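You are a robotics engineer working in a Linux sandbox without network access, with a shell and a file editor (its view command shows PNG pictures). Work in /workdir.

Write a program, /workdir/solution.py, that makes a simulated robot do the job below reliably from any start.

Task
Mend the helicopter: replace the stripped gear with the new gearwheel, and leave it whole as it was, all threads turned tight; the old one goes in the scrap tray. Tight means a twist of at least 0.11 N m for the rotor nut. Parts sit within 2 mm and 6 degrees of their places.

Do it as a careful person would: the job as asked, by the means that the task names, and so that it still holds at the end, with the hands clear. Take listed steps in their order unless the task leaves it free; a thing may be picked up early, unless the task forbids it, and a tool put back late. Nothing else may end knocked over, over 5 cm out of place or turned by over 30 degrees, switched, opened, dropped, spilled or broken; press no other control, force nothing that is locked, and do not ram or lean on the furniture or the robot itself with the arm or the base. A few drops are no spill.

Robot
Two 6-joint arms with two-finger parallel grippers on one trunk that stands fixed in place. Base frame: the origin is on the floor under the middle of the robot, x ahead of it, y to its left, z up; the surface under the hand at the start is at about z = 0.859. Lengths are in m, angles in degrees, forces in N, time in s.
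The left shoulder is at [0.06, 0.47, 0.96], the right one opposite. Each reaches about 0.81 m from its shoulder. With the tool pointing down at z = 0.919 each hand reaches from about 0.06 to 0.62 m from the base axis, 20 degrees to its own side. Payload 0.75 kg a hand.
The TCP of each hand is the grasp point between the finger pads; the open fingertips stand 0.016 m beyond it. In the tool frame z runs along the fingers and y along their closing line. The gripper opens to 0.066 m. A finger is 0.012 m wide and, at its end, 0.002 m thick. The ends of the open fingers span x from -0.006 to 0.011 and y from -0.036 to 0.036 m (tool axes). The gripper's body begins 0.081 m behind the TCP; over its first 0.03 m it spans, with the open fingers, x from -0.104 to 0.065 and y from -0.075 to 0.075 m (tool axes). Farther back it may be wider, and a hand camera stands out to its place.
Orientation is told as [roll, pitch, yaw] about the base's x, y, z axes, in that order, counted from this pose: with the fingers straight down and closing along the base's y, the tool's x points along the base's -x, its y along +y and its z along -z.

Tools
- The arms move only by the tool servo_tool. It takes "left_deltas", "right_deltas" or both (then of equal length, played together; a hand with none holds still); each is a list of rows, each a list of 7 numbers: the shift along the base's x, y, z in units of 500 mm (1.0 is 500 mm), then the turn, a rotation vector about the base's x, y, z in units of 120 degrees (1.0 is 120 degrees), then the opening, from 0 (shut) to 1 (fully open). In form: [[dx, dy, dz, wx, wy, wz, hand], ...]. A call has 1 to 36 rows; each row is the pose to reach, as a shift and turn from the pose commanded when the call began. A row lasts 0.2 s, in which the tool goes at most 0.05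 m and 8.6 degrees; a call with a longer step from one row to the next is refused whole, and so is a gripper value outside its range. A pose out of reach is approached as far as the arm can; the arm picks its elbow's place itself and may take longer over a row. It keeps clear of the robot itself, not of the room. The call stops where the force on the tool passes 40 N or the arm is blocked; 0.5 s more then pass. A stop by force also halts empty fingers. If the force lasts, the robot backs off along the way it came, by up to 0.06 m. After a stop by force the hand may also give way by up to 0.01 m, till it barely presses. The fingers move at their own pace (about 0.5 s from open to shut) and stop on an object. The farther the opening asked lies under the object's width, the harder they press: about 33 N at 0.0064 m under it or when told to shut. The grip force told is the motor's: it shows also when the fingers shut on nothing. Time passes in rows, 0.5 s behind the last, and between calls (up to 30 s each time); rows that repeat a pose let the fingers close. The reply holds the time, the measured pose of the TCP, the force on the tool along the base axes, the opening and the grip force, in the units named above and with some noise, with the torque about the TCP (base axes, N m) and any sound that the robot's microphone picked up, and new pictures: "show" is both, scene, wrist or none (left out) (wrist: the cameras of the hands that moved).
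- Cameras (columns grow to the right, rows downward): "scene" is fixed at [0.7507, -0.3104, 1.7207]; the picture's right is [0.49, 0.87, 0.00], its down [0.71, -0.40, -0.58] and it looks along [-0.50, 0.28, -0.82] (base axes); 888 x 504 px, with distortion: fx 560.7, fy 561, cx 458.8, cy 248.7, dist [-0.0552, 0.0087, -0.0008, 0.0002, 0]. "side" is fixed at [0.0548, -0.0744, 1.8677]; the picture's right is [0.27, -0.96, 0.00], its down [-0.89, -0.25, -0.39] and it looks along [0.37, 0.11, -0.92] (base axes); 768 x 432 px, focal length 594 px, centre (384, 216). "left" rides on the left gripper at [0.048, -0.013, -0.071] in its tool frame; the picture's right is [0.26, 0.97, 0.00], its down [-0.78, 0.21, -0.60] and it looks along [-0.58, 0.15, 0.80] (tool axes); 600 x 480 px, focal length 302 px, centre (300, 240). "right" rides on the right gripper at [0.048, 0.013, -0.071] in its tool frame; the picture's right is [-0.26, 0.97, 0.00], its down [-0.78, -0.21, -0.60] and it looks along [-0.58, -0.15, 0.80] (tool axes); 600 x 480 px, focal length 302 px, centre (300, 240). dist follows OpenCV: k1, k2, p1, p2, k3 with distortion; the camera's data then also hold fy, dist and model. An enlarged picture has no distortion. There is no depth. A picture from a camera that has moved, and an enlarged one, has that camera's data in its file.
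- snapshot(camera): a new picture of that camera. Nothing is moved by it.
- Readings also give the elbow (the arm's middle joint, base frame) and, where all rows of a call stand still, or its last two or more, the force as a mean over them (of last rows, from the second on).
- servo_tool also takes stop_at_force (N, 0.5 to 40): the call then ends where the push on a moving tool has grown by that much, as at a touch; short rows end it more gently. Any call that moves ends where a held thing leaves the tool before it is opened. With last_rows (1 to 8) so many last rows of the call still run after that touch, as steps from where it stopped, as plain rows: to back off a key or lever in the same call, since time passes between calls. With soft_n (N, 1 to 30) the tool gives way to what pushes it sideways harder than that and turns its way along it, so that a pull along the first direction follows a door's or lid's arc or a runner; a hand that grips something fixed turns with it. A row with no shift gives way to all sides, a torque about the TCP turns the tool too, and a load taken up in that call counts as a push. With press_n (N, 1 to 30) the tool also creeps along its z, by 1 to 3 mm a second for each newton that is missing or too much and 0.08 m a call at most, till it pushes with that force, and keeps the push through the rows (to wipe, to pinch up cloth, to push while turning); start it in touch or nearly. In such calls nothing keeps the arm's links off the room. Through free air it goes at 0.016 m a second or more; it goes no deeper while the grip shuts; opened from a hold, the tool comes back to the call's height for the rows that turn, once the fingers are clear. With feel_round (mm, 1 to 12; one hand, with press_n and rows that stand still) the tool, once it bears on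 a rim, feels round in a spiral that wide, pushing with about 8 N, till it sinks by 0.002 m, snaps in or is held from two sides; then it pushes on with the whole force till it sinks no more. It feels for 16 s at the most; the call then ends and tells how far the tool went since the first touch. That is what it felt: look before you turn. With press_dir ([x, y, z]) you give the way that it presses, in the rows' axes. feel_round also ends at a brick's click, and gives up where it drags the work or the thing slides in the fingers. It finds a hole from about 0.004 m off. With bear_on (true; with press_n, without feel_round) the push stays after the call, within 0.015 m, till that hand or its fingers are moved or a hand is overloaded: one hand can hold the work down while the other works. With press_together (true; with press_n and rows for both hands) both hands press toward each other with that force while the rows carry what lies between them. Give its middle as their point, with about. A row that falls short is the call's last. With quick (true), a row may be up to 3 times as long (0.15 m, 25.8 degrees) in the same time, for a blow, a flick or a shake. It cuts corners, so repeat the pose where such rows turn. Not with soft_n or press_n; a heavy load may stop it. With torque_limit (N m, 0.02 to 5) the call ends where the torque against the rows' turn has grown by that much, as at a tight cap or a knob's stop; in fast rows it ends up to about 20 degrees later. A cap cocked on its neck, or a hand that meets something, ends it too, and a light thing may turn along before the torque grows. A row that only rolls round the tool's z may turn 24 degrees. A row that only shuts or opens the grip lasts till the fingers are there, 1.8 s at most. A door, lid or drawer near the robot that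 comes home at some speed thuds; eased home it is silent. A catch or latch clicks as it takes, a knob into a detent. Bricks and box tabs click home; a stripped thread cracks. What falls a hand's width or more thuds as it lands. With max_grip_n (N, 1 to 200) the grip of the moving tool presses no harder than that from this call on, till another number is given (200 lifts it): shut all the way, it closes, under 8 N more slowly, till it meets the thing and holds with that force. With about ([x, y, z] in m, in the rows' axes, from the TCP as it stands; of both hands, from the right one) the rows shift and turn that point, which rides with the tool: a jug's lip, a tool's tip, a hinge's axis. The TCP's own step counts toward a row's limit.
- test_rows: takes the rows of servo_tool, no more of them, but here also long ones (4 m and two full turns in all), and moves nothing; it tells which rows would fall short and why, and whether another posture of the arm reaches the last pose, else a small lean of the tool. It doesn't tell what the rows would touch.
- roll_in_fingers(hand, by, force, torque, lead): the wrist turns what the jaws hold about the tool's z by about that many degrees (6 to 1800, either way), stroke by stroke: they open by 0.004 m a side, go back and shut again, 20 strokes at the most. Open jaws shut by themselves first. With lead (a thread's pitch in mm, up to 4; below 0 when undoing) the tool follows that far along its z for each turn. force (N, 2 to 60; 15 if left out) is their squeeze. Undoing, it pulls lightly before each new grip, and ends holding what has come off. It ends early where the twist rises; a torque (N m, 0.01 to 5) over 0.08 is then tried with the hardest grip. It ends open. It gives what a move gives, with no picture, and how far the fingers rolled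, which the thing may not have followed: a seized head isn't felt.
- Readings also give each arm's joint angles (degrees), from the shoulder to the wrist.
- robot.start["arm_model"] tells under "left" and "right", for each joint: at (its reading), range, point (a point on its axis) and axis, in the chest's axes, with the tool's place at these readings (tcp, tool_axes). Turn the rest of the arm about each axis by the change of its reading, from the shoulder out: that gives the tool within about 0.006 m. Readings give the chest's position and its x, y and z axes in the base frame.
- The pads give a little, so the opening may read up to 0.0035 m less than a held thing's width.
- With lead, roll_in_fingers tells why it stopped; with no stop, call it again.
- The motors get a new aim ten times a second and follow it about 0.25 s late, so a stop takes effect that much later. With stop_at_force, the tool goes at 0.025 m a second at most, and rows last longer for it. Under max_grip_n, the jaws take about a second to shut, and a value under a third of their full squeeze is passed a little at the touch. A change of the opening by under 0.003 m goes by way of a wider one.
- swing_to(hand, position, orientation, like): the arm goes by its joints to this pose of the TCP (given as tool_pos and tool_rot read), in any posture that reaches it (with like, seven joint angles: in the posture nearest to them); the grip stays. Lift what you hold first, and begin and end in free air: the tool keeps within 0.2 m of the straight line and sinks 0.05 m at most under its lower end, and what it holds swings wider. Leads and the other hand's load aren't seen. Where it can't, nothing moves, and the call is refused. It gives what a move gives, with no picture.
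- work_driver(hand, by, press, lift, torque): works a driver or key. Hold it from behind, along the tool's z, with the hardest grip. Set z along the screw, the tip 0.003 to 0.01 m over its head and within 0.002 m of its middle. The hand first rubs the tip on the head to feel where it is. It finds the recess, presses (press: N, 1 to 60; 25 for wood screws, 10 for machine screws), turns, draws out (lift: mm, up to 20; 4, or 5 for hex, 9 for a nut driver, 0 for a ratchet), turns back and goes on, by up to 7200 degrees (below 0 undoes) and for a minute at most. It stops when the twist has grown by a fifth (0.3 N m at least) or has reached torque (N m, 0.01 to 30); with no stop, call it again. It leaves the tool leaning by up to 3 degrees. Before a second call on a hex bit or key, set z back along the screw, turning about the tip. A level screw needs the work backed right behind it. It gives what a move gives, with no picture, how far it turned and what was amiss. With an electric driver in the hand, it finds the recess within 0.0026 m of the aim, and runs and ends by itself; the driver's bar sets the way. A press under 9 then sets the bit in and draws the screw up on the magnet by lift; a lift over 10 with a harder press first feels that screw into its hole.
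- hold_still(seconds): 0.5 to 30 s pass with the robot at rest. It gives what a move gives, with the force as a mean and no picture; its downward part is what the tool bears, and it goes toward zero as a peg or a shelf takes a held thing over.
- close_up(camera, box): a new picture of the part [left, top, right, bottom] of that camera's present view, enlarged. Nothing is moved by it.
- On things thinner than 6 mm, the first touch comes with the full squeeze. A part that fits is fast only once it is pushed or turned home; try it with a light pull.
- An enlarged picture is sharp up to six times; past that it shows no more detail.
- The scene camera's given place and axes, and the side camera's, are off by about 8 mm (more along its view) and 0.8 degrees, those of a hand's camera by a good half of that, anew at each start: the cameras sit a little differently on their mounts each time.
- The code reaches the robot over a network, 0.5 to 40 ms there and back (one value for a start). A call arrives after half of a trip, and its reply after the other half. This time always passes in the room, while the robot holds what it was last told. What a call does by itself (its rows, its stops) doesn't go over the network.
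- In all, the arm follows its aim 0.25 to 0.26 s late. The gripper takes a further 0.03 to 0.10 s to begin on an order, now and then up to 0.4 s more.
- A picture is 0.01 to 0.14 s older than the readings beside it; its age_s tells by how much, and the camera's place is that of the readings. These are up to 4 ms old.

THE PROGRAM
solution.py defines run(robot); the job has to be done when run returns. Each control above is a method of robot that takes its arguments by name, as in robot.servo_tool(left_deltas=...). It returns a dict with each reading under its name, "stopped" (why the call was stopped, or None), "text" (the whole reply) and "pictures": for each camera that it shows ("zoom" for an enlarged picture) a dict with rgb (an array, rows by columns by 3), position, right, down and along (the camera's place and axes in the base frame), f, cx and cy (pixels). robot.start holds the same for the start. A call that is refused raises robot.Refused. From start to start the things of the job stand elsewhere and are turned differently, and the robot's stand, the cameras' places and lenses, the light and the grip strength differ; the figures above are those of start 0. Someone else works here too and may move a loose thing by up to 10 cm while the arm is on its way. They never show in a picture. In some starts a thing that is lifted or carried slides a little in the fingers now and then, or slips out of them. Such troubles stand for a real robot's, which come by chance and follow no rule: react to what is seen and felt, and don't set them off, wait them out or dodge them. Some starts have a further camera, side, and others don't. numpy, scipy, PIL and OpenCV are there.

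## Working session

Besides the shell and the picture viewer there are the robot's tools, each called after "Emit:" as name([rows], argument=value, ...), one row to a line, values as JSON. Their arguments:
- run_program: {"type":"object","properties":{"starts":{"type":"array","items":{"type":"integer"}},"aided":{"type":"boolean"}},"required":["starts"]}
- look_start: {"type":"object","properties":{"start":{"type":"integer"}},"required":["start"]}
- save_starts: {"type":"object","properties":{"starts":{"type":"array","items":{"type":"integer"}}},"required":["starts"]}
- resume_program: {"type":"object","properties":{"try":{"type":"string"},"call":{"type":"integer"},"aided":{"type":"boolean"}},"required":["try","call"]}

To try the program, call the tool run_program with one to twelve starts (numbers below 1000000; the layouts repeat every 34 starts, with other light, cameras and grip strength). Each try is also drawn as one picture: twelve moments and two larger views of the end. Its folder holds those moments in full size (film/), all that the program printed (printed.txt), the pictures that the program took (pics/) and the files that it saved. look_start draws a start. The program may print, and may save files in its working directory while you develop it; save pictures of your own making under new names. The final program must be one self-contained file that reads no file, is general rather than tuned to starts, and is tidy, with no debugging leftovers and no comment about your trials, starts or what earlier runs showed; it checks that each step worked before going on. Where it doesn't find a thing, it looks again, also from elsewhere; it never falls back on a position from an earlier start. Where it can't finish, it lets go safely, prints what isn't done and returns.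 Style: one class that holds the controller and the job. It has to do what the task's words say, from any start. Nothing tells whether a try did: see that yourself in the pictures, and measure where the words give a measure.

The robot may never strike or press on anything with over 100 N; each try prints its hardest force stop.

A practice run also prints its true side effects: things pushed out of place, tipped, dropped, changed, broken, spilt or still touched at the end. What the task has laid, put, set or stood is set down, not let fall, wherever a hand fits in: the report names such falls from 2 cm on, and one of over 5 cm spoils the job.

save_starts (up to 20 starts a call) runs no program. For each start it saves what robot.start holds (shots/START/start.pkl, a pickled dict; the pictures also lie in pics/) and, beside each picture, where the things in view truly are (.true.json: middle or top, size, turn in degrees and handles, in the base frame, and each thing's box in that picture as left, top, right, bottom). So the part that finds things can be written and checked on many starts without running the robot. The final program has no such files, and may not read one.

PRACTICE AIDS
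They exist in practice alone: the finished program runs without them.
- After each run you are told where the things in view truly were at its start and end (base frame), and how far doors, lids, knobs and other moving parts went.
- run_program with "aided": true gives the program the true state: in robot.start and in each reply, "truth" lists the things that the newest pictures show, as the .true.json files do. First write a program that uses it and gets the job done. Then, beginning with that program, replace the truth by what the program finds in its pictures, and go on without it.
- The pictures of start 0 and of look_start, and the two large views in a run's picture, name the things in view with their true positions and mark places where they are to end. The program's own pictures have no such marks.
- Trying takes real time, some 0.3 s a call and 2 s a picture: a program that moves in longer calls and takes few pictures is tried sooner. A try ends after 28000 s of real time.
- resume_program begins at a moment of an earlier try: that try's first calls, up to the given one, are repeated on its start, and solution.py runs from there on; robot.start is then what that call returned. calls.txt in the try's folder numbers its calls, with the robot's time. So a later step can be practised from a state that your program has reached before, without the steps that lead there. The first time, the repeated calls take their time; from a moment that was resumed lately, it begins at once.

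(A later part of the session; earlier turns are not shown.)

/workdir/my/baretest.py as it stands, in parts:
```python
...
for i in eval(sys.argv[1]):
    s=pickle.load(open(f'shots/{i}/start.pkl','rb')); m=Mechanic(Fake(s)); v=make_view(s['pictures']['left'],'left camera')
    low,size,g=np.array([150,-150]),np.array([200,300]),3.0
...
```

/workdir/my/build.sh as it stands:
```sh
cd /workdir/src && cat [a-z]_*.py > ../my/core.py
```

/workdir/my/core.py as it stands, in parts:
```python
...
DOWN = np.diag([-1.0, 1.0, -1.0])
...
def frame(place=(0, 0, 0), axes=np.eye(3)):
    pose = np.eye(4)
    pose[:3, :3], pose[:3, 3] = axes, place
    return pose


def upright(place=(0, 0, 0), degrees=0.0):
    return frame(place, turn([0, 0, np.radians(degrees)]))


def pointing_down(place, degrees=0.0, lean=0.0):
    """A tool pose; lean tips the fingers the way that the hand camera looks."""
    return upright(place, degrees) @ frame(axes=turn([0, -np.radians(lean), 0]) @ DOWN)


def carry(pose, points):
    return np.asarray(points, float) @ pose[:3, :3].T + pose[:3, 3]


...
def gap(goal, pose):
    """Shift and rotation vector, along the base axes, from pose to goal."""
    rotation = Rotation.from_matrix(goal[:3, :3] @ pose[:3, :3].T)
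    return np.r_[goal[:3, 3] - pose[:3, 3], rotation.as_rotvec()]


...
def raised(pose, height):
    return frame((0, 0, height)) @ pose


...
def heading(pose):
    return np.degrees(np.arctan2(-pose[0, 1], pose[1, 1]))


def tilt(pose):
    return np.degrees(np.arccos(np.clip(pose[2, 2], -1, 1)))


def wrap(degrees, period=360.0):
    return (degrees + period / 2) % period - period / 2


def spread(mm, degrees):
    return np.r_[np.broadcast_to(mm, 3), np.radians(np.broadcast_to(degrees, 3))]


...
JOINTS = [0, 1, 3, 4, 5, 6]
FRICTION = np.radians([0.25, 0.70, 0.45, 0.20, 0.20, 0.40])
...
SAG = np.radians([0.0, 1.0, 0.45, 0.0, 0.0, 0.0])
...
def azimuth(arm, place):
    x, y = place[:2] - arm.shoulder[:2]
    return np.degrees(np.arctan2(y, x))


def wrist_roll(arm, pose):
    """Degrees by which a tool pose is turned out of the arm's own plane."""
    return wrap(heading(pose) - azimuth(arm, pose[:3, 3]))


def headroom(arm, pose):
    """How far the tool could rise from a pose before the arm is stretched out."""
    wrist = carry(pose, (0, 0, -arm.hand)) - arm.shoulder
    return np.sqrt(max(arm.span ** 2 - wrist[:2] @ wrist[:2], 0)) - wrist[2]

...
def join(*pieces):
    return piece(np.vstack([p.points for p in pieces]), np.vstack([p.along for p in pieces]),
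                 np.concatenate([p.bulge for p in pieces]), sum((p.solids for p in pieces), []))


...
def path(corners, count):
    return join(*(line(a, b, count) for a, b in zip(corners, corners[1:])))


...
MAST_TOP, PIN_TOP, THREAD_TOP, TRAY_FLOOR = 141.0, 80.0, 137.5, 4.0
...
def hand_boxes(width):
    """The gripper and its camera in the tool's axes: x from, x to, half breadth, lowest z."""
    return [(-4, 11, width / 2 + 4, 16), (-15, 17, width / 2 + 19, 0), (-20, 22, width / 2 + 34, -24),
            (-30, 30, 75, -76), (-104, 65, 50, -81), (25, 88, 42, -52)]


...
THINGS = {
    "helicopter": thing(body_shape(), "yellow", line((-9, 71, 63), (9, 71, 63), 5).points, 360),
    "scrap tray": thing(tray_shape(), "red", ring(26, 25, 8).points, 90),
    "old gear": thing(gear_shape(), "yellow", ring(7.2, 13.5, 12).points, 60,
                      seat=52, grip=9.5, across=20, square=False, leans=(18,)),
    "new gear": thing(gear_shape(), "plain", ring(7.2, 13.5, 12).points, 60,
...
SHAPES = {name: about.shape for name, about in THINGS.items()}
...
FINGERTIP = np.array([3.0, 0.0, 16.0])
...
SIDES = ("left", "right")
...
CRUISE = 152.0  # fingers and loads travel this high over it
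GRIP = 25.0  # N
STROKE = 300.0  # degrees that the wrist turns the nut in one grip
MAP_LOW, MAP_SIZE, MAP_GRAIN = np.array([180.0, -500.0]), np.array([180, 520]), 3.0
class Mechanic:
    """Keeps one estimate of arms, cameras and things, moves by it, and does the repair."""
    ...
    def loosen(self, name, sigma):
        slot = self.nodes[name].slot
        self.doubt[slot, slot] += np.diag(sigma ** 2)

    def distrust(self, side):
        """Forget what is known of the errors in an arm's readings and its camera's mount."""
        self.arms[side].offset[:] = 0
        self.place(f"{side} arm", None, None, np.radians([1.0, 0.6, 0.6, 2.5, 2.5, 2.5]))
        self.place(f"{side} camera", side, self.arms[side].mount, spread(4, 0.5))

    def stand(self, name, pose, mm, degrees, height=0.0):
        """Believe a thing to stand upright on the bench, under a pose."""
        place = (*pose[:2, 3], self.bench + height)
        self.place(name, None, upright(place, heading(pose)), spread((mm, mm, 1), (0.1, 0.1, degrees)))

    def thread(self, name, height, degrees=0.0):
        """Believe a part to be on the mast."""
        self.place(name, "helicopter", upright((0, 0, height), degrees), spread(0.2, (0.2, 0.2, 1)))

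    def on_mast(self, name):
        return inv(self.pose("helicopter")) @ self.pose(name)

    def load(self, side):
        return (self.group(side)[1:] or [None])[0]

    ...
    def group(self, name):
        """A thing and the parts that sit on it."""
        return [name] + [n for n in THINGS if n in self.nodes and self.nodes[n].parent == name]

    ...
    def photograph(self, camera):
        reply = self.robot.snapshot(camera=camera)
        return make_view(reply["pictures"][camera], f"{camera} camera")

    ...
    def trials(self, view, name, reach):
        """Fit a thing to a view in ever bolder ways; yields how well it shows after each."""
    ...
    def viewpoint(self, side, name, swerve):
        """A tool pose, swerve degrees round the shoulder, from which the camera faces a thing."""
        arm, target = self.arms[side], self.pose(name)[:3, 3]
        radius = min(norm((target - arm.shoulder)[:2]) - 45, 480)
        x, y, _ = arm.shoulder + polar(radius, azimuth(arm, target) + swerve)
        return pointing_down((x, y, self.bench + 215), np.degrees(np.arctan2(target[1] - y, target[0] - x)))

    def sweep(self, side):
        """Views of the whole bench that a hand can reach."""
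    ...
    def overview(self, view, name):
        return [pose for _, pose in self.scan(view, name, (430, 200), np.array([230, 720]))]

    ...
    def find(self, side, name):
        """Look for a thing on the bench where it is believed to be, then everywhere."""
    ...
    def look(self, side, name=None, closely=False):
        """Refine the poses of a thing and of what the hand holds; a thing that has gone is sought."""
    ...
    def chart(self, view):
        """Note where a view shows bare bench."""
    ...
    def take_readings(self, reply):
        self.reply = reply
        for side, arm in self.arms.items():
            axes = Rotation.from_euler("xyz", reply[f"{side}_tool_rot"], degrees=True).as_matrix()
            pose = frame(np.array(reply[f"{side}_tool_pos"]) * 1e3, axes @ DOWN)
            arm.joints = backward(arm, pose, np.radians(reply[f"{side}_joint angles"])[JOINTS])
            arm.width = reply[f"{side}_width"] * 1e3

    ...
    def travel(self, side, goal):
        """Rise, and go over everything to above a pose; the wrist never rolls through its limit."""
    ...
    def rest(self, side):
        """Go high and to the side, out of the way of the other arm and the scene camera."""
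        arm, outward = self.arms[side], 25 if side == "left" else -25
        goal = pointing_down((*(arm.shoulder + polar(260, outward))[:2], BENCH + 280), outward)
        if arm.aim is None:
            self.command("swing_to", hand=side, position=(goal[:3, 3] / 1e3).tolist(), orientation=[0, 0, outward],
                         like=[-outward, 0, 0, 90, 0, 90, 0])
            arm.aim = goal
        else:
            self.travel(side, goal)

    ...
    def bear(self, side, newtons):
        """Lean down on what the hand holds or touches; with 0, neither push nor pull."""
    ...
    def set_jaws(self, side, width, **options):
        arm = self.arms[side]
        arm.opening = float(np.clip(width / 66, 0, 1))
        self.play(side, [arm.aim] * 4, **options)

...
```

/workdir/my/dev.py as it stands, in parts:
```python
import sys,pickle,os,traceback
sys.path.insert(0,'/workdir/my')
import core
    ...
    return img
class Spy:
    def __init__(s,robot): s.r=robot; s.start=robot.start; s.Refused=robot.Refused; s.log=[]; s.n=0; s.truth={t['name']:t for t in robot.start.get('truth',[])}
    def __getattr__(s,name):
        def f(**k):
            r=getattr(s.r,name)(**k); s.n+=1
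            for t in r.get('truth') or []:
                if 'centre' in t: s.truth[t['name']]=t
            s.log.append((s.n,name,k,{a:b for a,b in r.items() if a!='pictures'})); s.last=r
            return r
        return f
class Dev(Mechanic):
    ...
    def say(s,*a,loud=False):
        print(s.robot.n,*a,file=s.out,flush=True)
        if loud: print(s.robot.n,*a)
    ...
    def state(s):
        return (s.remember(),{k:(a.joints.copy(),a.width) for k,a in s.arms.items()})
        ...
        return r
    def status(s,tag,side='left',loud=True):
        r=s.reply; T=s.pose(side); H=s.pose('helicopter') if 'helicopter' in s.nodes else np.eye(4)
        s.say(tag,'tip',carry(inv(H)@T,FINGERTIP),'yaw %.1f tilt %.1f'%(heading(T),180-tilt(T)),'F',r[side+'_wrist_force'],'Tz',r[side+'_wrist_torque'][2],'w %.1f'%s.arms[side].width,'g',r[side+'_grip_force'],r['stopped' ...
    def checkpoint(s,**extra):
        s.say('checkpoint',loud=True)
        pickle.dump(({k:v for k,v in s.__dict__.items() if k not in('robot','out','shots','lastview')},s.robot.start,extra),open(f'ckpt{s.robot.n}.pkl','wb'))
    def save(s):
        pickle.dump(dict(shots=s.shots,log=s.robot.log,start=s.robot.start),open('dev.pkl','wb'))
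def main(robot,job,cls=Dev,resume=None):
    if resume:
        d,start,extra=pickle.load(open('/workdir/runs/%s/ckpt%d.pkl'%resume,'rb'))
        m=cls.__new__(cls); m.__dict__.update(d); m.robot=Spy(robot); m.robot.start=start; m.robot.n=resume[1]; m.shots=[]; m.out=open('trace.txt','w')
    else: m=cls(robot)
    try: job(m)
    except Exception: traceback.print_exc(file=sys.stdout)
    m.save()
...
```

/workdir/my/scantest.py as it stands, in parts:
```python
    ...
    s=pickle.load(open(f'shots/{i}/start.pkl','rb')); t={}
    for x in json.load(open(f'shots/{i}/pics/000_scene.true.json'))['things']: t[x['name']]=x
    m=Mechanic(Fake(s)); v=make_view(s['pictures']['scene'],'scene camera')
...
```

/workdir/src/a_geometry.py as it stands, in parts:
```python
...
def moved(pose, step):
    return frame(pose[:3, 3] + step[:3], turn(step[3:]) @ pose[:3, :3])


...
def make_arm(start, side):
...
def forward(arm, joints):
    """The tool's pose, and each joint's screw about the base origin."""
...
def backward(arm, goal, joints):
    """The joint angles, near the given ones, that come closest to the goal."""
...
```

```bash
cd /workdir && sed -i 's/like=\[-outward, 0, 0, 90, 0, 90, 0\]/like=[-25, -15, 0, 90, 0, 105, 0]/' src/g_moving.py && cat > src/h_handling.py <<'E'

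    # ------------------------------------------------------------ handling parts

    def surroundings(self, *ignored):
        """Points on all known things but the ignored ones."""
        names = [name for name in THINGS if name in self.nodes and name not in ignored]
        return np.vstack([np.zeros(3)] + [carry(self.pose(name), THINGS[name].bulk) for name in names])

    def merit(self, side, pose, name, obstacles):
        """How well a tool pose suits a part: room for the hand, reach to spare and an easy wrist."""
        arm = self.arms[side]
        spare, roll = headroom(arm, pose), abs(wrist_roll(arm, pose))
        if spare < 20 or roll > 155:
            return -1e3
        x, y, z = carry(inv(pose), obstacles).T
        room = min(np.hypot(np.maximum(np.maximum(back - x, x - front), 0),
                            np.maximum(np.abs(y) - half, 0))[z < bottom + 6].min(initial=25)
                   for back, front, half, bottom in hand_boxes(THINGS[name].across + 16))
        short = max(0.0, self.bench + CRUISE + 28 - pose[2, 3] - spare)
        return room + 3 * min(room - 8, 0) - 0.12 * short - 0.03 * roll

    def grip_pose(self, name, degrees, lean):
        """The tool's pose on a part; degrees count from the heading of a square part."""
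        about, pose = THINGS[name], self.pose(name)
        height = about.grip + 6 * np.sin(np.radians(lean))
        degrees += heading(pose) if about.square else 0
        return pointing_down(pose[:3, 3] + (0, 0, height), degrees, lean) @ frame(-FINGERTIP)

    def choose_grip(self, side, name):
        about, mounted = THINGS[name], self.nodes[name].parent == "helicopter"
        obstacles = self.surroundings(*(self.group("helicopter") if mounted else [name]))
        turns = range(-90, 270, about.period if about.period == 180 else 60) if about.square else range(0, 360, 10)

        def worth(grip):
            odd = about.square and grip[0] != -90
            return self.merit(side, self.grip_pose(name, *grip), name, obstacles) - 0.2 * grip[1] - 8 * odd

        grip = max(((degrees, lean) for degrees in turns for lean in about.leans), key=worth)
        if worth(grip) < -500:
            raise RuntimeError(f"the {name} is out of reach")
        return grip

    def approach(self, side, name, goal):
        """Bring the open fingers round a part; goal gives the tool's pose from the latest estimate."""
        self.set_jaws(side, THINGS[name].across + 16)
        self.travel(side, goal())
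        self.look(side, name)
        self.glide(side, raised(goal(), 16), pace=8)
        self.look(side, name)
        self.glide(side, goal(), pace=1.5)
        self.settle(side, goal())

    def close_on(self, side, name, newtons=GRIP):
        self.set_jaws(side, 0, max_grip_n=newtons)
        if abs(self.arms[side].width + 1 - THINGS[name].across) > 4:
            raise InterruptedError(f"the fingers missed the {name}")

    def take_hold(self, side, name):
        """From now on a part goes with the hand, in the middle between the pads."""
        hold = inv(self.pose(side)) @ self.pose(name)
        hold[1, 3] = 0
        self.place(name, side, hold, spread((1, 0.3, 1), 1.5))

    def pick(self, side, name):
        """Grip a part and draw it off the mast, or lift it from the bench."""
        grip = self.choose_grip(side, name)
        self.approach(side, name, lambda: self.grip_pose(name, *grip))
        self.close_on(side, name)
        mounted = self.nodes[name].parent == "helicopter"
        self.take_hold(side, name)
        start = self.pose(side)
        rise = MAST_TOP + 8 - self.on_mast(name)[2, 3] if mounted else 30
        self.glide(side, raised(start, 8), pace=2, free=False)
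        self.glide(side, raised(start, min(rise, headroom(self.arms[side], start))), pace=5, free=False)
        self.look(side, "helicopter" if mounted else None, closely=True)

    def holding(self, name, pose):
        """The tool's pose that puts a held part at a pose."""
        return pose @ inv(self.nodes[name].pose)

    def room_map(self, name):
        """How far each cell of the bench is from its edge and from other things."""
        bare = self.bare.astype(np.uint8)
        for other in THINGS:
            if other in self.nodes and other != name:
                for body in SHAPES[other].solids:
                    cells = (carry(self.pose(other), body.corners)[:, :2] - MAP_LOW) / MAP_GRAIN
                    cv2.fillConvexPoly(bare, cv2.convexHull(cells.round().astype(np.int32)), 0)
        return cv2.distanceTransform(np.pad(bare, 1), cv2.DIST_L2, 5)[1:-1, 1:-1] * MAP_GRAIN

    def choose_spot(self, side, name, shared):
        """A free place for a held part: one that both hands reach, or else one out of their way."""
        room, obstacles, mast = self.room_map(name), self.surroundings(name), self.pose("helicopter")
        cells = np.argwhere(room[::3, ::3] > 10)[:, ::-1] * 3
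        places = MAP_LOW + cells * MAP_GRAIN
        if shared:
            cost = 0.25 * np.max([norm(places - arm.shoulder[:2], axis=1) for arm in self.arms.values()], axis=0)
        else:
            cost = 0.12 * norm(places - mast[:2, 3], axis=1) + np.maximum(200 - places[:, 1], 0)
        options = []
        for degrees in heading(mast) + np.arange(0, 360, 90 if THINGS[name].square else 30):
            outline_cells = np.round(carry(upright(degrees=degrees), THINGS[name].bulk)[:, :2] / MAP_GRAIN)
            u, v = np.clip(cells[:, None] + np.unique(outline_cells.astype(int), axis=0), 0, MAP_SIZE - 1).T
            margin = room[v, u].min(0)
            worth = np.minimum(margin, 14 if shared else 36) - cost - 1e3 * (margin < 5)
            for k in np.argsort(-worth)[:150:2]:
                spot = upright((*places[k], self.bench), degrees)
                options.append((worth[k] + self.merit(side, self.holding(name, spot), name, obstacles), spot))
        worth, spot = max(options, key=lambda option: option[0], default=(-1e3, None))
        if worth < -500:
            raise RuntimeError(f"there is no free place for the {name}")
        return spot

    def set_down(self, side, name, spot, target=None):
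        """Lower a held part until it stands at spot(), let go, and see that it stays."""
        self.travel(side, self.holding(name, spot()))
        if target:
            self.look(side, target)
        self.glide(side, self.holding(name, raised(spot(), 34 if target else 14)))
        self.look(side, target)
        self.glide(side, self.holding(name, raised(spot(), -3)), pace=1.5, free=False)
        if self.pose(name)[2, 3] > spot()[2, 3] + 4:
            cell = (spot()[:2, 3] - MAP_LOW) / MAP_GRAIN
            self.bare[np.hypot(*(np.indices(self.bare.shape)[::-1].T - cell).T) < 10] = False
            raise InterruptedError(f"something is in the way of the {name}")
        self.bear(side, 0)
        self.stand(name, self.pose(name), 1.5, 3, spot()[2, 3] - self.bench)
        self.let_go(side, name)
        self.look(side, name)

    def let_go(self, side, name):
        self.set_jaws(side, THINGS[name].across + 16)
        self.glide(side, raised(self.pose(side), min(35, headroom(self.arms[side], self.pose(side)))), pace=6)

    def easiest_turn(self, side, name, pose, obstacles):
        """Of the headings at which a held part looks the same, the one that suits the hand."""
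        about = THINGS[name]
        return max(range(0, 360, about.period), key=lambda degrees: (
            self.merit(side, self.holding(name, pose @ upright(degrees=degrees)), name, obstacles)
            - 20 * (about.square and degrees != 0)))

    def slide_on(self, name, degrees, rest):
        """Put the part that the left hand holds over the mast and carry it down to a height."""
        def goal(height, aside=(0, 0), spin=0.0):
            return self.holding(name, self.pose("helicopter") @ upright((*aside, height), degrees + spin))

        def foot():
            return self.on_mast(name)[2, 3]

        self.travel("left", goal(MAST_TOP + 6))
        for aside in [(0, 0), (0, 0), (1.3, 0), (-1.3, 0), (0, 1.3), (0, -1.3)]:
            self.look("left", "helicopter", closely=True)
            self.settle("left", goal(MAST_TOP + 4, aside), within=0.7, level=2.5)
            self.glide("left", goal(max(MAST_TOP - 10, rest - 4), aside), pace=1, free=False)
            if foot() < max(MAST_TOP - 4, rest + 1.5):
                break
            self.glide("left", goal(MAST_TOP + 8), pace=4, free=False)
        else:
            raise InterruptedError(f"the {name} did not find the mast")
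        if rest < MAST_TOP - 30:
            self.glide("left", goal(rest + 16), pace=3, free=False)
            self.look("left", "helicopter")
        for spin in (0, 1.2, -1.2, 2.5, -2.5, 4, -4):
            self.glide("left", goal(rest - 3, spin=spin), pace=1.2, free=False)
            if foot() < rest + 2:
                return
        raise InterruptedError(f"the {name} did not go down to its seat")

    # ------------------------------------------------------------ the nut

    def nut_pose(self, roll):
        """The tool's pose on the nut, with the wrist's own axis along the mast."""
        place = self.pose("nut")[:3, 3] + (0, 0, THINGS["nut"].grip + FINGERTIP[2])
        return pointing_down(place, azimuth(self.arms["left"], place) + roll)

    def regrip_nut(self, roll):
        self.set_jaws("left", THINGS["nut"].across + 11)
        self.roll("left", roll - wrist_roll(self.arms["left"], self.pose("left")))
        self.loosen("rotor head", spread(0, (0, 0, 2)))
        self.look("left", "nut")
        self.settle("left", self.nut_pose(roll))

    def turn_nut(self, degrees, **options):
        """One stroke, leaning on the nut so that the helicopter stays where it is."""
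        self.bear("left", 5)
        stopped = self.roll("left", degrees, **options)
        self.bear("left", 0)
        height = np.clip(self.on_mast("nut")[2, 3] + degrees / 360, THINGS["nut"].seat, THREAD_TOP)
        self.thread("nut", height)
        return stopped

    def comes_off(self):
        """Pull lightly on the nut and see whether it leaves the mast."""
        start = self.pose("left")
        self.take_hold("left", "nut")
        self.glide("left", raised(start, 7), pace=2, free=False)
        self.loosen("helicopter", spread((1, 1, 2), 0))
        self.look("left", "helicopter", closely=True)
        free = self.on_mast("nut")[2, 3] > THREAD_TOP + 3
        if not free:
            self.thread("nut", THREAD_TOP)
            self.glide("left", start, pace=2, free=False)
        self.stand("helicopter", self.pose("helicopter"), 1, 1)
        return free
E
cat > src/i_job.py <<'E'

    # ------------------------------------------------------------ the job

    def calibrate(self, side):
        """Learn the errors of an arm's readings from several views of the helicopter."""
        self.distrust(side)
        for swerve in (0, 10, -10):
            self.travel(side, self.viewpoint(side, "helicopter", swerve))
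            if self.sight_fingers(side) > 0.4:
                break
            self.distrust(side)
        self.find(side, "helicopter")
        for swerve in (11, -11, 0):
            self.travel(side, self.viewpoint(side, "helicopter", swerve))
            if not self.confirm(self.photograph(side), "helicopter"):
                raise InterruptedError("the views of the helicopter disagree")

    def get_ready(self):
        for side in ("right", "left"):
            self.rest(side)
        view = self.photograph("scene")
        for name in ("helicopter", "new gear", "scrap tray"):
            self.stand(name, np.eye(4), 0, 0)
            if name == "helicopter":
                for part in ("old gear", "bridge", "swashplate", "rotor head", "nut"):
                    self.thread(part, THINGS[part].seat)
            self.stand(name, self.overview(view, name)[0], 15, 3)
        self.calibrate("left")
        self.bench = self.pose("helicopter")[2, 3]
        for view in self.sweep("left"):
            self.chart(view)
        self.find("left", "new gear")

    def undo_nut(self):
        if self.nodes["nut"].parent != "helicopter":
            return
        self.approach("left", "nut", lambda: self.nut_pose(-STROKE / 2))
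        while self.turns_undone < 16:
            self.close_on("left", "nut")
            self.turn_nut(STROKE)
            self.turns_undone += STROKE / 360
            if self.turns_undone > THREAD_TOP - THINGS["nut"].seat + 0.5 and self.comes_off():
                return
            self.regrip_nut(-STROKE / 2)
        raise RuntimeError("the nut does not come off")

    def have(self, side, name):
        if self.load(side) != name:
            self.pick(side, name)

    def lay_aside(self, name):
        self.have("left", name)
        spot = self.choose_spot("left", name, shared=name == "old gear")
        self.set_down("left", name, lambda: spot)

    def call_right_hand(self):
        self.rest("left")
        self.calibrate("right")

    def scrap_old_gear(self):
        if not self.load("right"):
            self.find("right", "scrap tray")
        self.have("right", "old gear")
        floor = frame((0, 0, TRAY_FLOOR))
        degrees = self.easiest_turn("right", "old gear", self.pose("scrap tray") @ floor,
                                    self.surroundings("old gear", "scrap tray"))
        self.set_down("right", "old gear", lambda: self.pose("scrap tray") @ floor @ upright(degrees=degrees),
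                      "scrap tray")
        if np.abs(carry(inv(self.pose("scrap tray")), self.pose("old gear")[:3, 3])[:2]).max() > 25:
            raise InterruptedError("the old gear is not in the tray")
        self.rest("right")

    def mount(self, name):
        about = THINGS[name]
        self.have("left", name)
        degrees = self.easiest_turn("left", name, raised(self.pose("helicopter"), about.seat), np.zeros((1, 3)))
        self.slide_on(name, degrees, about.seat)
        self.bear("left", 0)
        self.thread(name, about.seat, heading(self.on_mast(name)))
        self.loosen(name, spread((0, 0, 1.5), (0, 0, 2)))
        self.let_go("left", name)
        self.look("left", name, closely=True)
        if not self.seated(name):
            raise InterruptedError(f"the {name} does not sit right")

    def seated(self, name):
        about, pose = THINGS[name], self.on_mast(name)
        turned = abs(wrap(heading(pose), about.period)) if about.square else 0
        return self.nodes[name].parent == "helicopter" and abs(pose[2, 3] - about.seat) < 1.5 and turned < 4

    def attempt(self, step, *arguments):
        """Do a step, and begin it anew after a mishap."""
        for _ in range(6):
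            try:
                return step(*arguments)
            except InterruptedError as mishap:
                print(f"Trying again: {mishap}.")
                self.steady()
        raise RuntimeError("it went wrong again and again")

    def steady(self):
        """After a mishap, open the hands that hold nothing."""
        for side, arm in self.arms.items():
            if not self.load(side) and arm.opening == 0:
                self.set_jaws(side, arm.width + 24)

    def steps(self):
        parts = ("rotor head", "swashplate", "bridge")
        return [
            ("find the helicopter and the new gear", self.get_ready),
            ("undo the nut", self.undo_nut),
            *((f"lay the {name} aside", self.lay_aside, name) for name in ("nut", *parts, "old gear")),
            ("bring the right hand", self.call_right_hand),
            ("put the old gear in the scrap tray", self.scrap_old_gear),
            *((f"mount the {name}", self.mount, name) for name in ("new gear", *parts[::-1]))]

    def repair(self):
        steps = self.steps()
        while steps:
            try:
                self.attempt(*steps[0][1:])
            except (RuntimeError, self.robot.Refused) as trouble:
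                print(f"Stopped: {trouble}. Not done: {'; '.join(step[0] for step in steps)}.")
                return
            del steps[0]
        print("The helicopter is mended.")


def run(robot):
    Mechanic(robot).repair()
E
python3 - <<'E'
p='/workdir/my/dev.py'; s=open(p).read()
s=s.replace('''    def status(s,''','''    def trials(s,view,name,reach):
        s.scores=[]
        for x in super().trials(view,name,reach): s.scores.append(round(float(x),2)); yield x
    def confirm(s,view,name,*a,**k):
        r=super().confirm(view,name,*a,**k); N=s.nodes[name]; P=N.pose
        if hasattr(view,'shot'): view.shot['after']=s.state()
        t=s.robot.truth.get(NAMES[name])
        s.say('  see#%d'%(len(s.shots)-1),name,'in',N.parent,r,s.scores,P[:3,3].round(1),'h %.1f t %.1f'%(heading(P),tilt(P)),*([t['centre'],t['yaw'],t['tilt']] if t else []))
        return r
    def sight_fingers(s,side):
        r=super().sight_fingers(side); s.say('fingers %.2f'%r); return r
    def attempt(s,step,*a):
        s.tag=step.__name__+' '+' '.join(a); s.say('STEP',s.tag,'t=%.0f'%s.reply['clock']); s.checkpoint(); s.stepno=getattr(s,'stepno',0)+1
        def logged(*a):
            try: return step(*a)
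            except (InterruptedError,RuntimeError) as e: s.say('MISHAP',s.tag,e,loud=True); raise
        return super().attempt(logged,*a)
    def settle(s,side,goal,**k):
        n=s.robot.n; r=super().settle(side,goal,**k); s.say('  settle',r,s.robot.n-n,(carry(s.pose(side),FINGERTIP)-carry(goal,FINGERTIP)).round(1)); return r
    def glide(s,side,*g,**k):
        super().glide(side,*g,**k)
        if not k.get('free',True):
            L=s.load(side); s.status('  push miss %s'%gap(s.pose(side),g[-1])[:3].round(1)+(' foot %s h %.1f'%(s.on_mast(L)[:3,3].round(1),heading(s.on_mast(L))) if L else ''),side,loud=False)
    def close_on(s,side,*a,**k):
        try: super().close_on(side,*a,**k)
        finally: s.status('  shut',side,loud=False)
    def roll(s,side,d,**k):
        r=super().roll(side,d,**k); s.status('  roll %.0f'%d,side,loud=False); return r
    def choose_grip(s,*a):
        r=super().choose_grip(*a); s.say('grip',a,r); return r
    def choose_spot(s,*a,**k):
        r=super().choose_spot(*a,**k); s.say('spot',a,(inv(s.pose('helicopter'))@r)[:2,3].round(),round(heading(r))); return r
    def command(s,tool,**k):
        r=super().command(tool,**k)
        if r['stopped']: s.say('STOPPED',r['stopped'])
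        if 'sound' in r['text'].lower() or 'heard' in r['text'].lower(): s.say('TEXT',[l for l in r['text'].split('\\n') if 'sound' in l.lower() or 'heard' in l.lower()])
        return r
    def status(s,''')
s=s.replace("class Spy:","NAMES={'nut':'rotor nut','rotor head':'rotor head','swashplate':'swashplate','bridge':'bearing bridge','old gear':'stripped gear','new gear':'gearwheel','helicopter':'model helicopter','scrap tray':'scrap tray'}\nclass Spy:")
s=s.replace("s.say('checkpoint',loud=True)\n        ","")
s=s.replace('''    def save(s):''','''    def steps(s): return super().steps()[getattr(s,'stepno',0):]
    def save(s):''')
s=s.replace("pickle.dump(dict(shots=s.shots,","pickle.dump(dict(bare=s.bare,shots=s.shots,")
open(p,'w').write(s)
E
bash my/build.sh; cat > solution.py <<'E'
import sys; sys.path.insert(0,'/workdir/my')
from dev import *
def run(robot): main(robot,lambda m:m.repair())
E
python3 -c "import solution"; python3 -m pyflakes my/core.py 2>&1 | head
```

```text
python3.13: No module named pyflakes
```

```bash
cd /workdir && cat > my/dry.py <<'E'
from dev import *
import json,tempfile,time
class Stub:
    class Refused(Exception): pass
    def __init__(s,start):
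        s.start=start; s.r=dict(start); s.arms={k:make_arm(start,k) for k in SIDES}; s.t=0; s.rows=0
        for k,a in s.arms.items(): a.joints=np.radians(start[k+'_joint angles'])[JOINTS]; a.aim=forward(a,a.joints)[0]
    def put(s,k,T):
        a=s.arms[k]; a.joints=backward(a,T,a.joints); P=forward(a,a.joints+SAG*0)[0]
        if norm(gap(T,P)[:3])>3: print('short',k,gap(T,P)[:3])
        if np.abs(a.joints[5])>np.radians(172): print('roll limit',np.degrees(a.joints))
        s.r[k+'_tool_pos']=P[:3,3]/1e3; s.r[k+'_tool_rot']=Rotation.from_matrix(P[:3,:3]@DOWN).as_euler('xyz',degrees=True); s.r[k+'_joint angles']=np.degrees(np.insert(a.joints,2,0))
    def swing_to(s,hand,position,orientation,like):
        a=s.arms[hand]; a.joints=np.radians(like)[JOINTS]; a.aim=pointing_down(np.array(position)*1e3,orientation[2]); s.put(hand,a.aim); return dict(s.r)
    def servo_tool(s,**k):
        for side in SIDES:
            if side+'_deltas' in k:
                a=s.arms[side]; last=a.aim; assert len(k[side+'_deltas'])<=36
                for d in k[side+'_deltas']:
                    T=moved(a.aim,np.array(d[:6])*np.repeat([500,np.radians(120)],3)); g=gap(T,last); last=T
                    assert norm(g[:3])<50 and np.degrees(norm(g[3:]))<24; s.put(side,T); s.t+=.2
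                a.aim=last; s.t+=.5; s.r[side+'_width']=d[6]*.066 if d[6] else s.across/1e3
        s.r['clock']=s.t; return dict(s.r)
    def snapshot(s,camera): return dict(s.r)
    def close_up(s,camera,box): return dict(s.r,pictures={'zoom':s.r['pictures'][camera]})
class Dry(Dev):
    def note(s,*a): s.shots.append(0)
    def checkpoint(s): pass
    def trials(s,*a): s.scores=[]; yield .6
    def fit(s,*a,**k): pass
    def sight_fingers(s,side): return 1
    def overview(s,view,name):
        t=TR[NAMES[name] if name!='helicopter' else 'rotor nut']; return [upright(np.array(t.get('centre',t.get('top')))*1e3)]
    def chart(s,view):
        X=MAP_LOW+np.indices(s.bare.shape)[::-1].T.transpose(1,0,2)*MAP_GRAIN-s.pose('helicopter')[:2,3]
        s.bare=(abs(X[...,0])<136)&(X[...,1]<700)&(X[...,1]>-470)
    def close_on(s,side,name,*a): s.robot.r.across=THINGS[name].across; super().close_on(side,name,*a)
    def settle(s,side,goal,**k): s.arms[side].way[:]=0; return super().settle(side,goal,**k)
core.FRICTION[:]=0; core.SAG[:]=0
for i in map(int,sys.argv[1:]):
    os.chdir('/workdir'); st=pickle.load(open(f'shots/{i}/start.pkl','rb')); TR={x['name']:x for x in json.load(open(f'shots/{i}/pics/000_scene.true.json'))['things']}
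    os.chdir('/tmp'); t0=time.time(); m=Dry(Stub(st)); m.repair(); print(i,'calls',m.robot.n,'pics',len(m.shots),'t',round(m.robot.r.t),'cpu',round(time.time()-t0)); os.system("grep -E '^[0-9]+ (grip|spot)' trace.txt | cut -d' ' -f2- | tr -d \"'\" | tr '\\n' ';'; echo")
E
python3 my/dry.py 0 2 31 4 19
```

```text
spot (left, nut) [ 83. 226.] -120;grip (left, rotor head) (-90, 0);spot (left, rotor head) [  2. 343.] 0;grip (left, swashplate) (-90, 0);spot (left, swashplate) [ 65. 127.] 90;grip (left, bridge) (-90, 0);spot (left, bridge) [-106.  280.] 0;grip (left, old gear) (320, 18);spot (left, old gear) [ -88. -116.] -30;grip (right, old gear) (60, 18);grip (left, new gear) (330, 0);grip (left, bridge) (-90, 0);grip (left, swashplate) (-90, 0);grip (left, rotor head) (-90, 0);
spot (left, nut) [ 88. 240.] -120;grip (left, rotor head) (-90, 0);spot (left, rotor head) [-20. 339.] 0;grip (left, swashplate) (-90, 0);spot (left, swashplate) [ 70. 132.] 90;grip (left, bridge) (-90, 0);spot (left, bridge) [ 97. 375.] 0;grip (left, old gear) (310, 18);spot (left, old gear) [-83. -66.] 0;grip (right, old gear) (50, 18);grip (left, new gear) (310, 0);grip (left, bridge) (-90, 0);grip (left, swashplate) (-90, 0);grip (left, rotor head) (-90, 0);
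spot (left, nut) [ 96. 117.] -30;grip (left, rotor head) (-90, 0);spot (left, rotor head) [-21. 342.] 180;grip (left, swashplate) (-90, 0);spot (left, swashplate) [-84.  81.] 90;grip (left, bridge) (-90, 0);spot (left, bridge) [-93. 198.] 0;grip (left, old gear) (330, 18);spot (left, old gear) [ -84. -216.] -30;grip (right, old gear) (50, 18);grip (left, new gear) (270, 30);grip (left, bridge) (-90, 0);grip (left, swashplate) (-90, 0);grip (left, rotor head) (-90, 0);
spot (left, nut) [ 92. 112.] -30;grip (left, rotor head) (-90, 0);spot (left, rotor head) [ 20. 337.] 180;grip (left, swashplate) (-90, 0);spot (left, swashplate) [-79.  76.] 90;grip (left, bridge) (-90, 0);spot (left, bridge) [-88. -59.] 0;grip (left, old gear) (330, 18);spot (left, old gear) [ -88. -266.] -30;grip (right, old gear) (60, 18);grip (left, new gear) (0, 0);grip (left, bridge) (-90, 0);grip (left, swashplate) (-90, 0);grip (left, rotor head) (-90, 0);
spot (left, nut) [ 88. 185.] -150;grip (left, rotor head) (-90, 0);spot (left, rotor head) [-20. 338.] 180;grip (left, swashplate) (-90, 0);spot (left, swashplate) [-74. 104.] 90;grip (left, bridge) (-90, 0);spot (left, bridge) [97. 68.] 0;grip (left, old gear) (320, 18);spot (left, old gear) [ -83. -166.] -30;grip (right, old gear) (60, 18);grip (left, new gear) (300, 0);grip (left, bridge) (-90, 0);grip (left, swashplate) (-90, 0);grip (left, rotor head) (-90, 0);
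The helicopter is mended.
0 calls 350 pics 97 t 496 cpu 14
The helicopter is mended.
2 calls 352 pics 97 t 504 cpu 14
The helicopter is mended.
31 calls 357 pics 97 t 513 cpu 16
The helicopter is mended.
4 calls 354 pics 97 t 500 cpu 17
The helicopter is mended.
19 calls 354 pics 97 t 503 cpu 17
```

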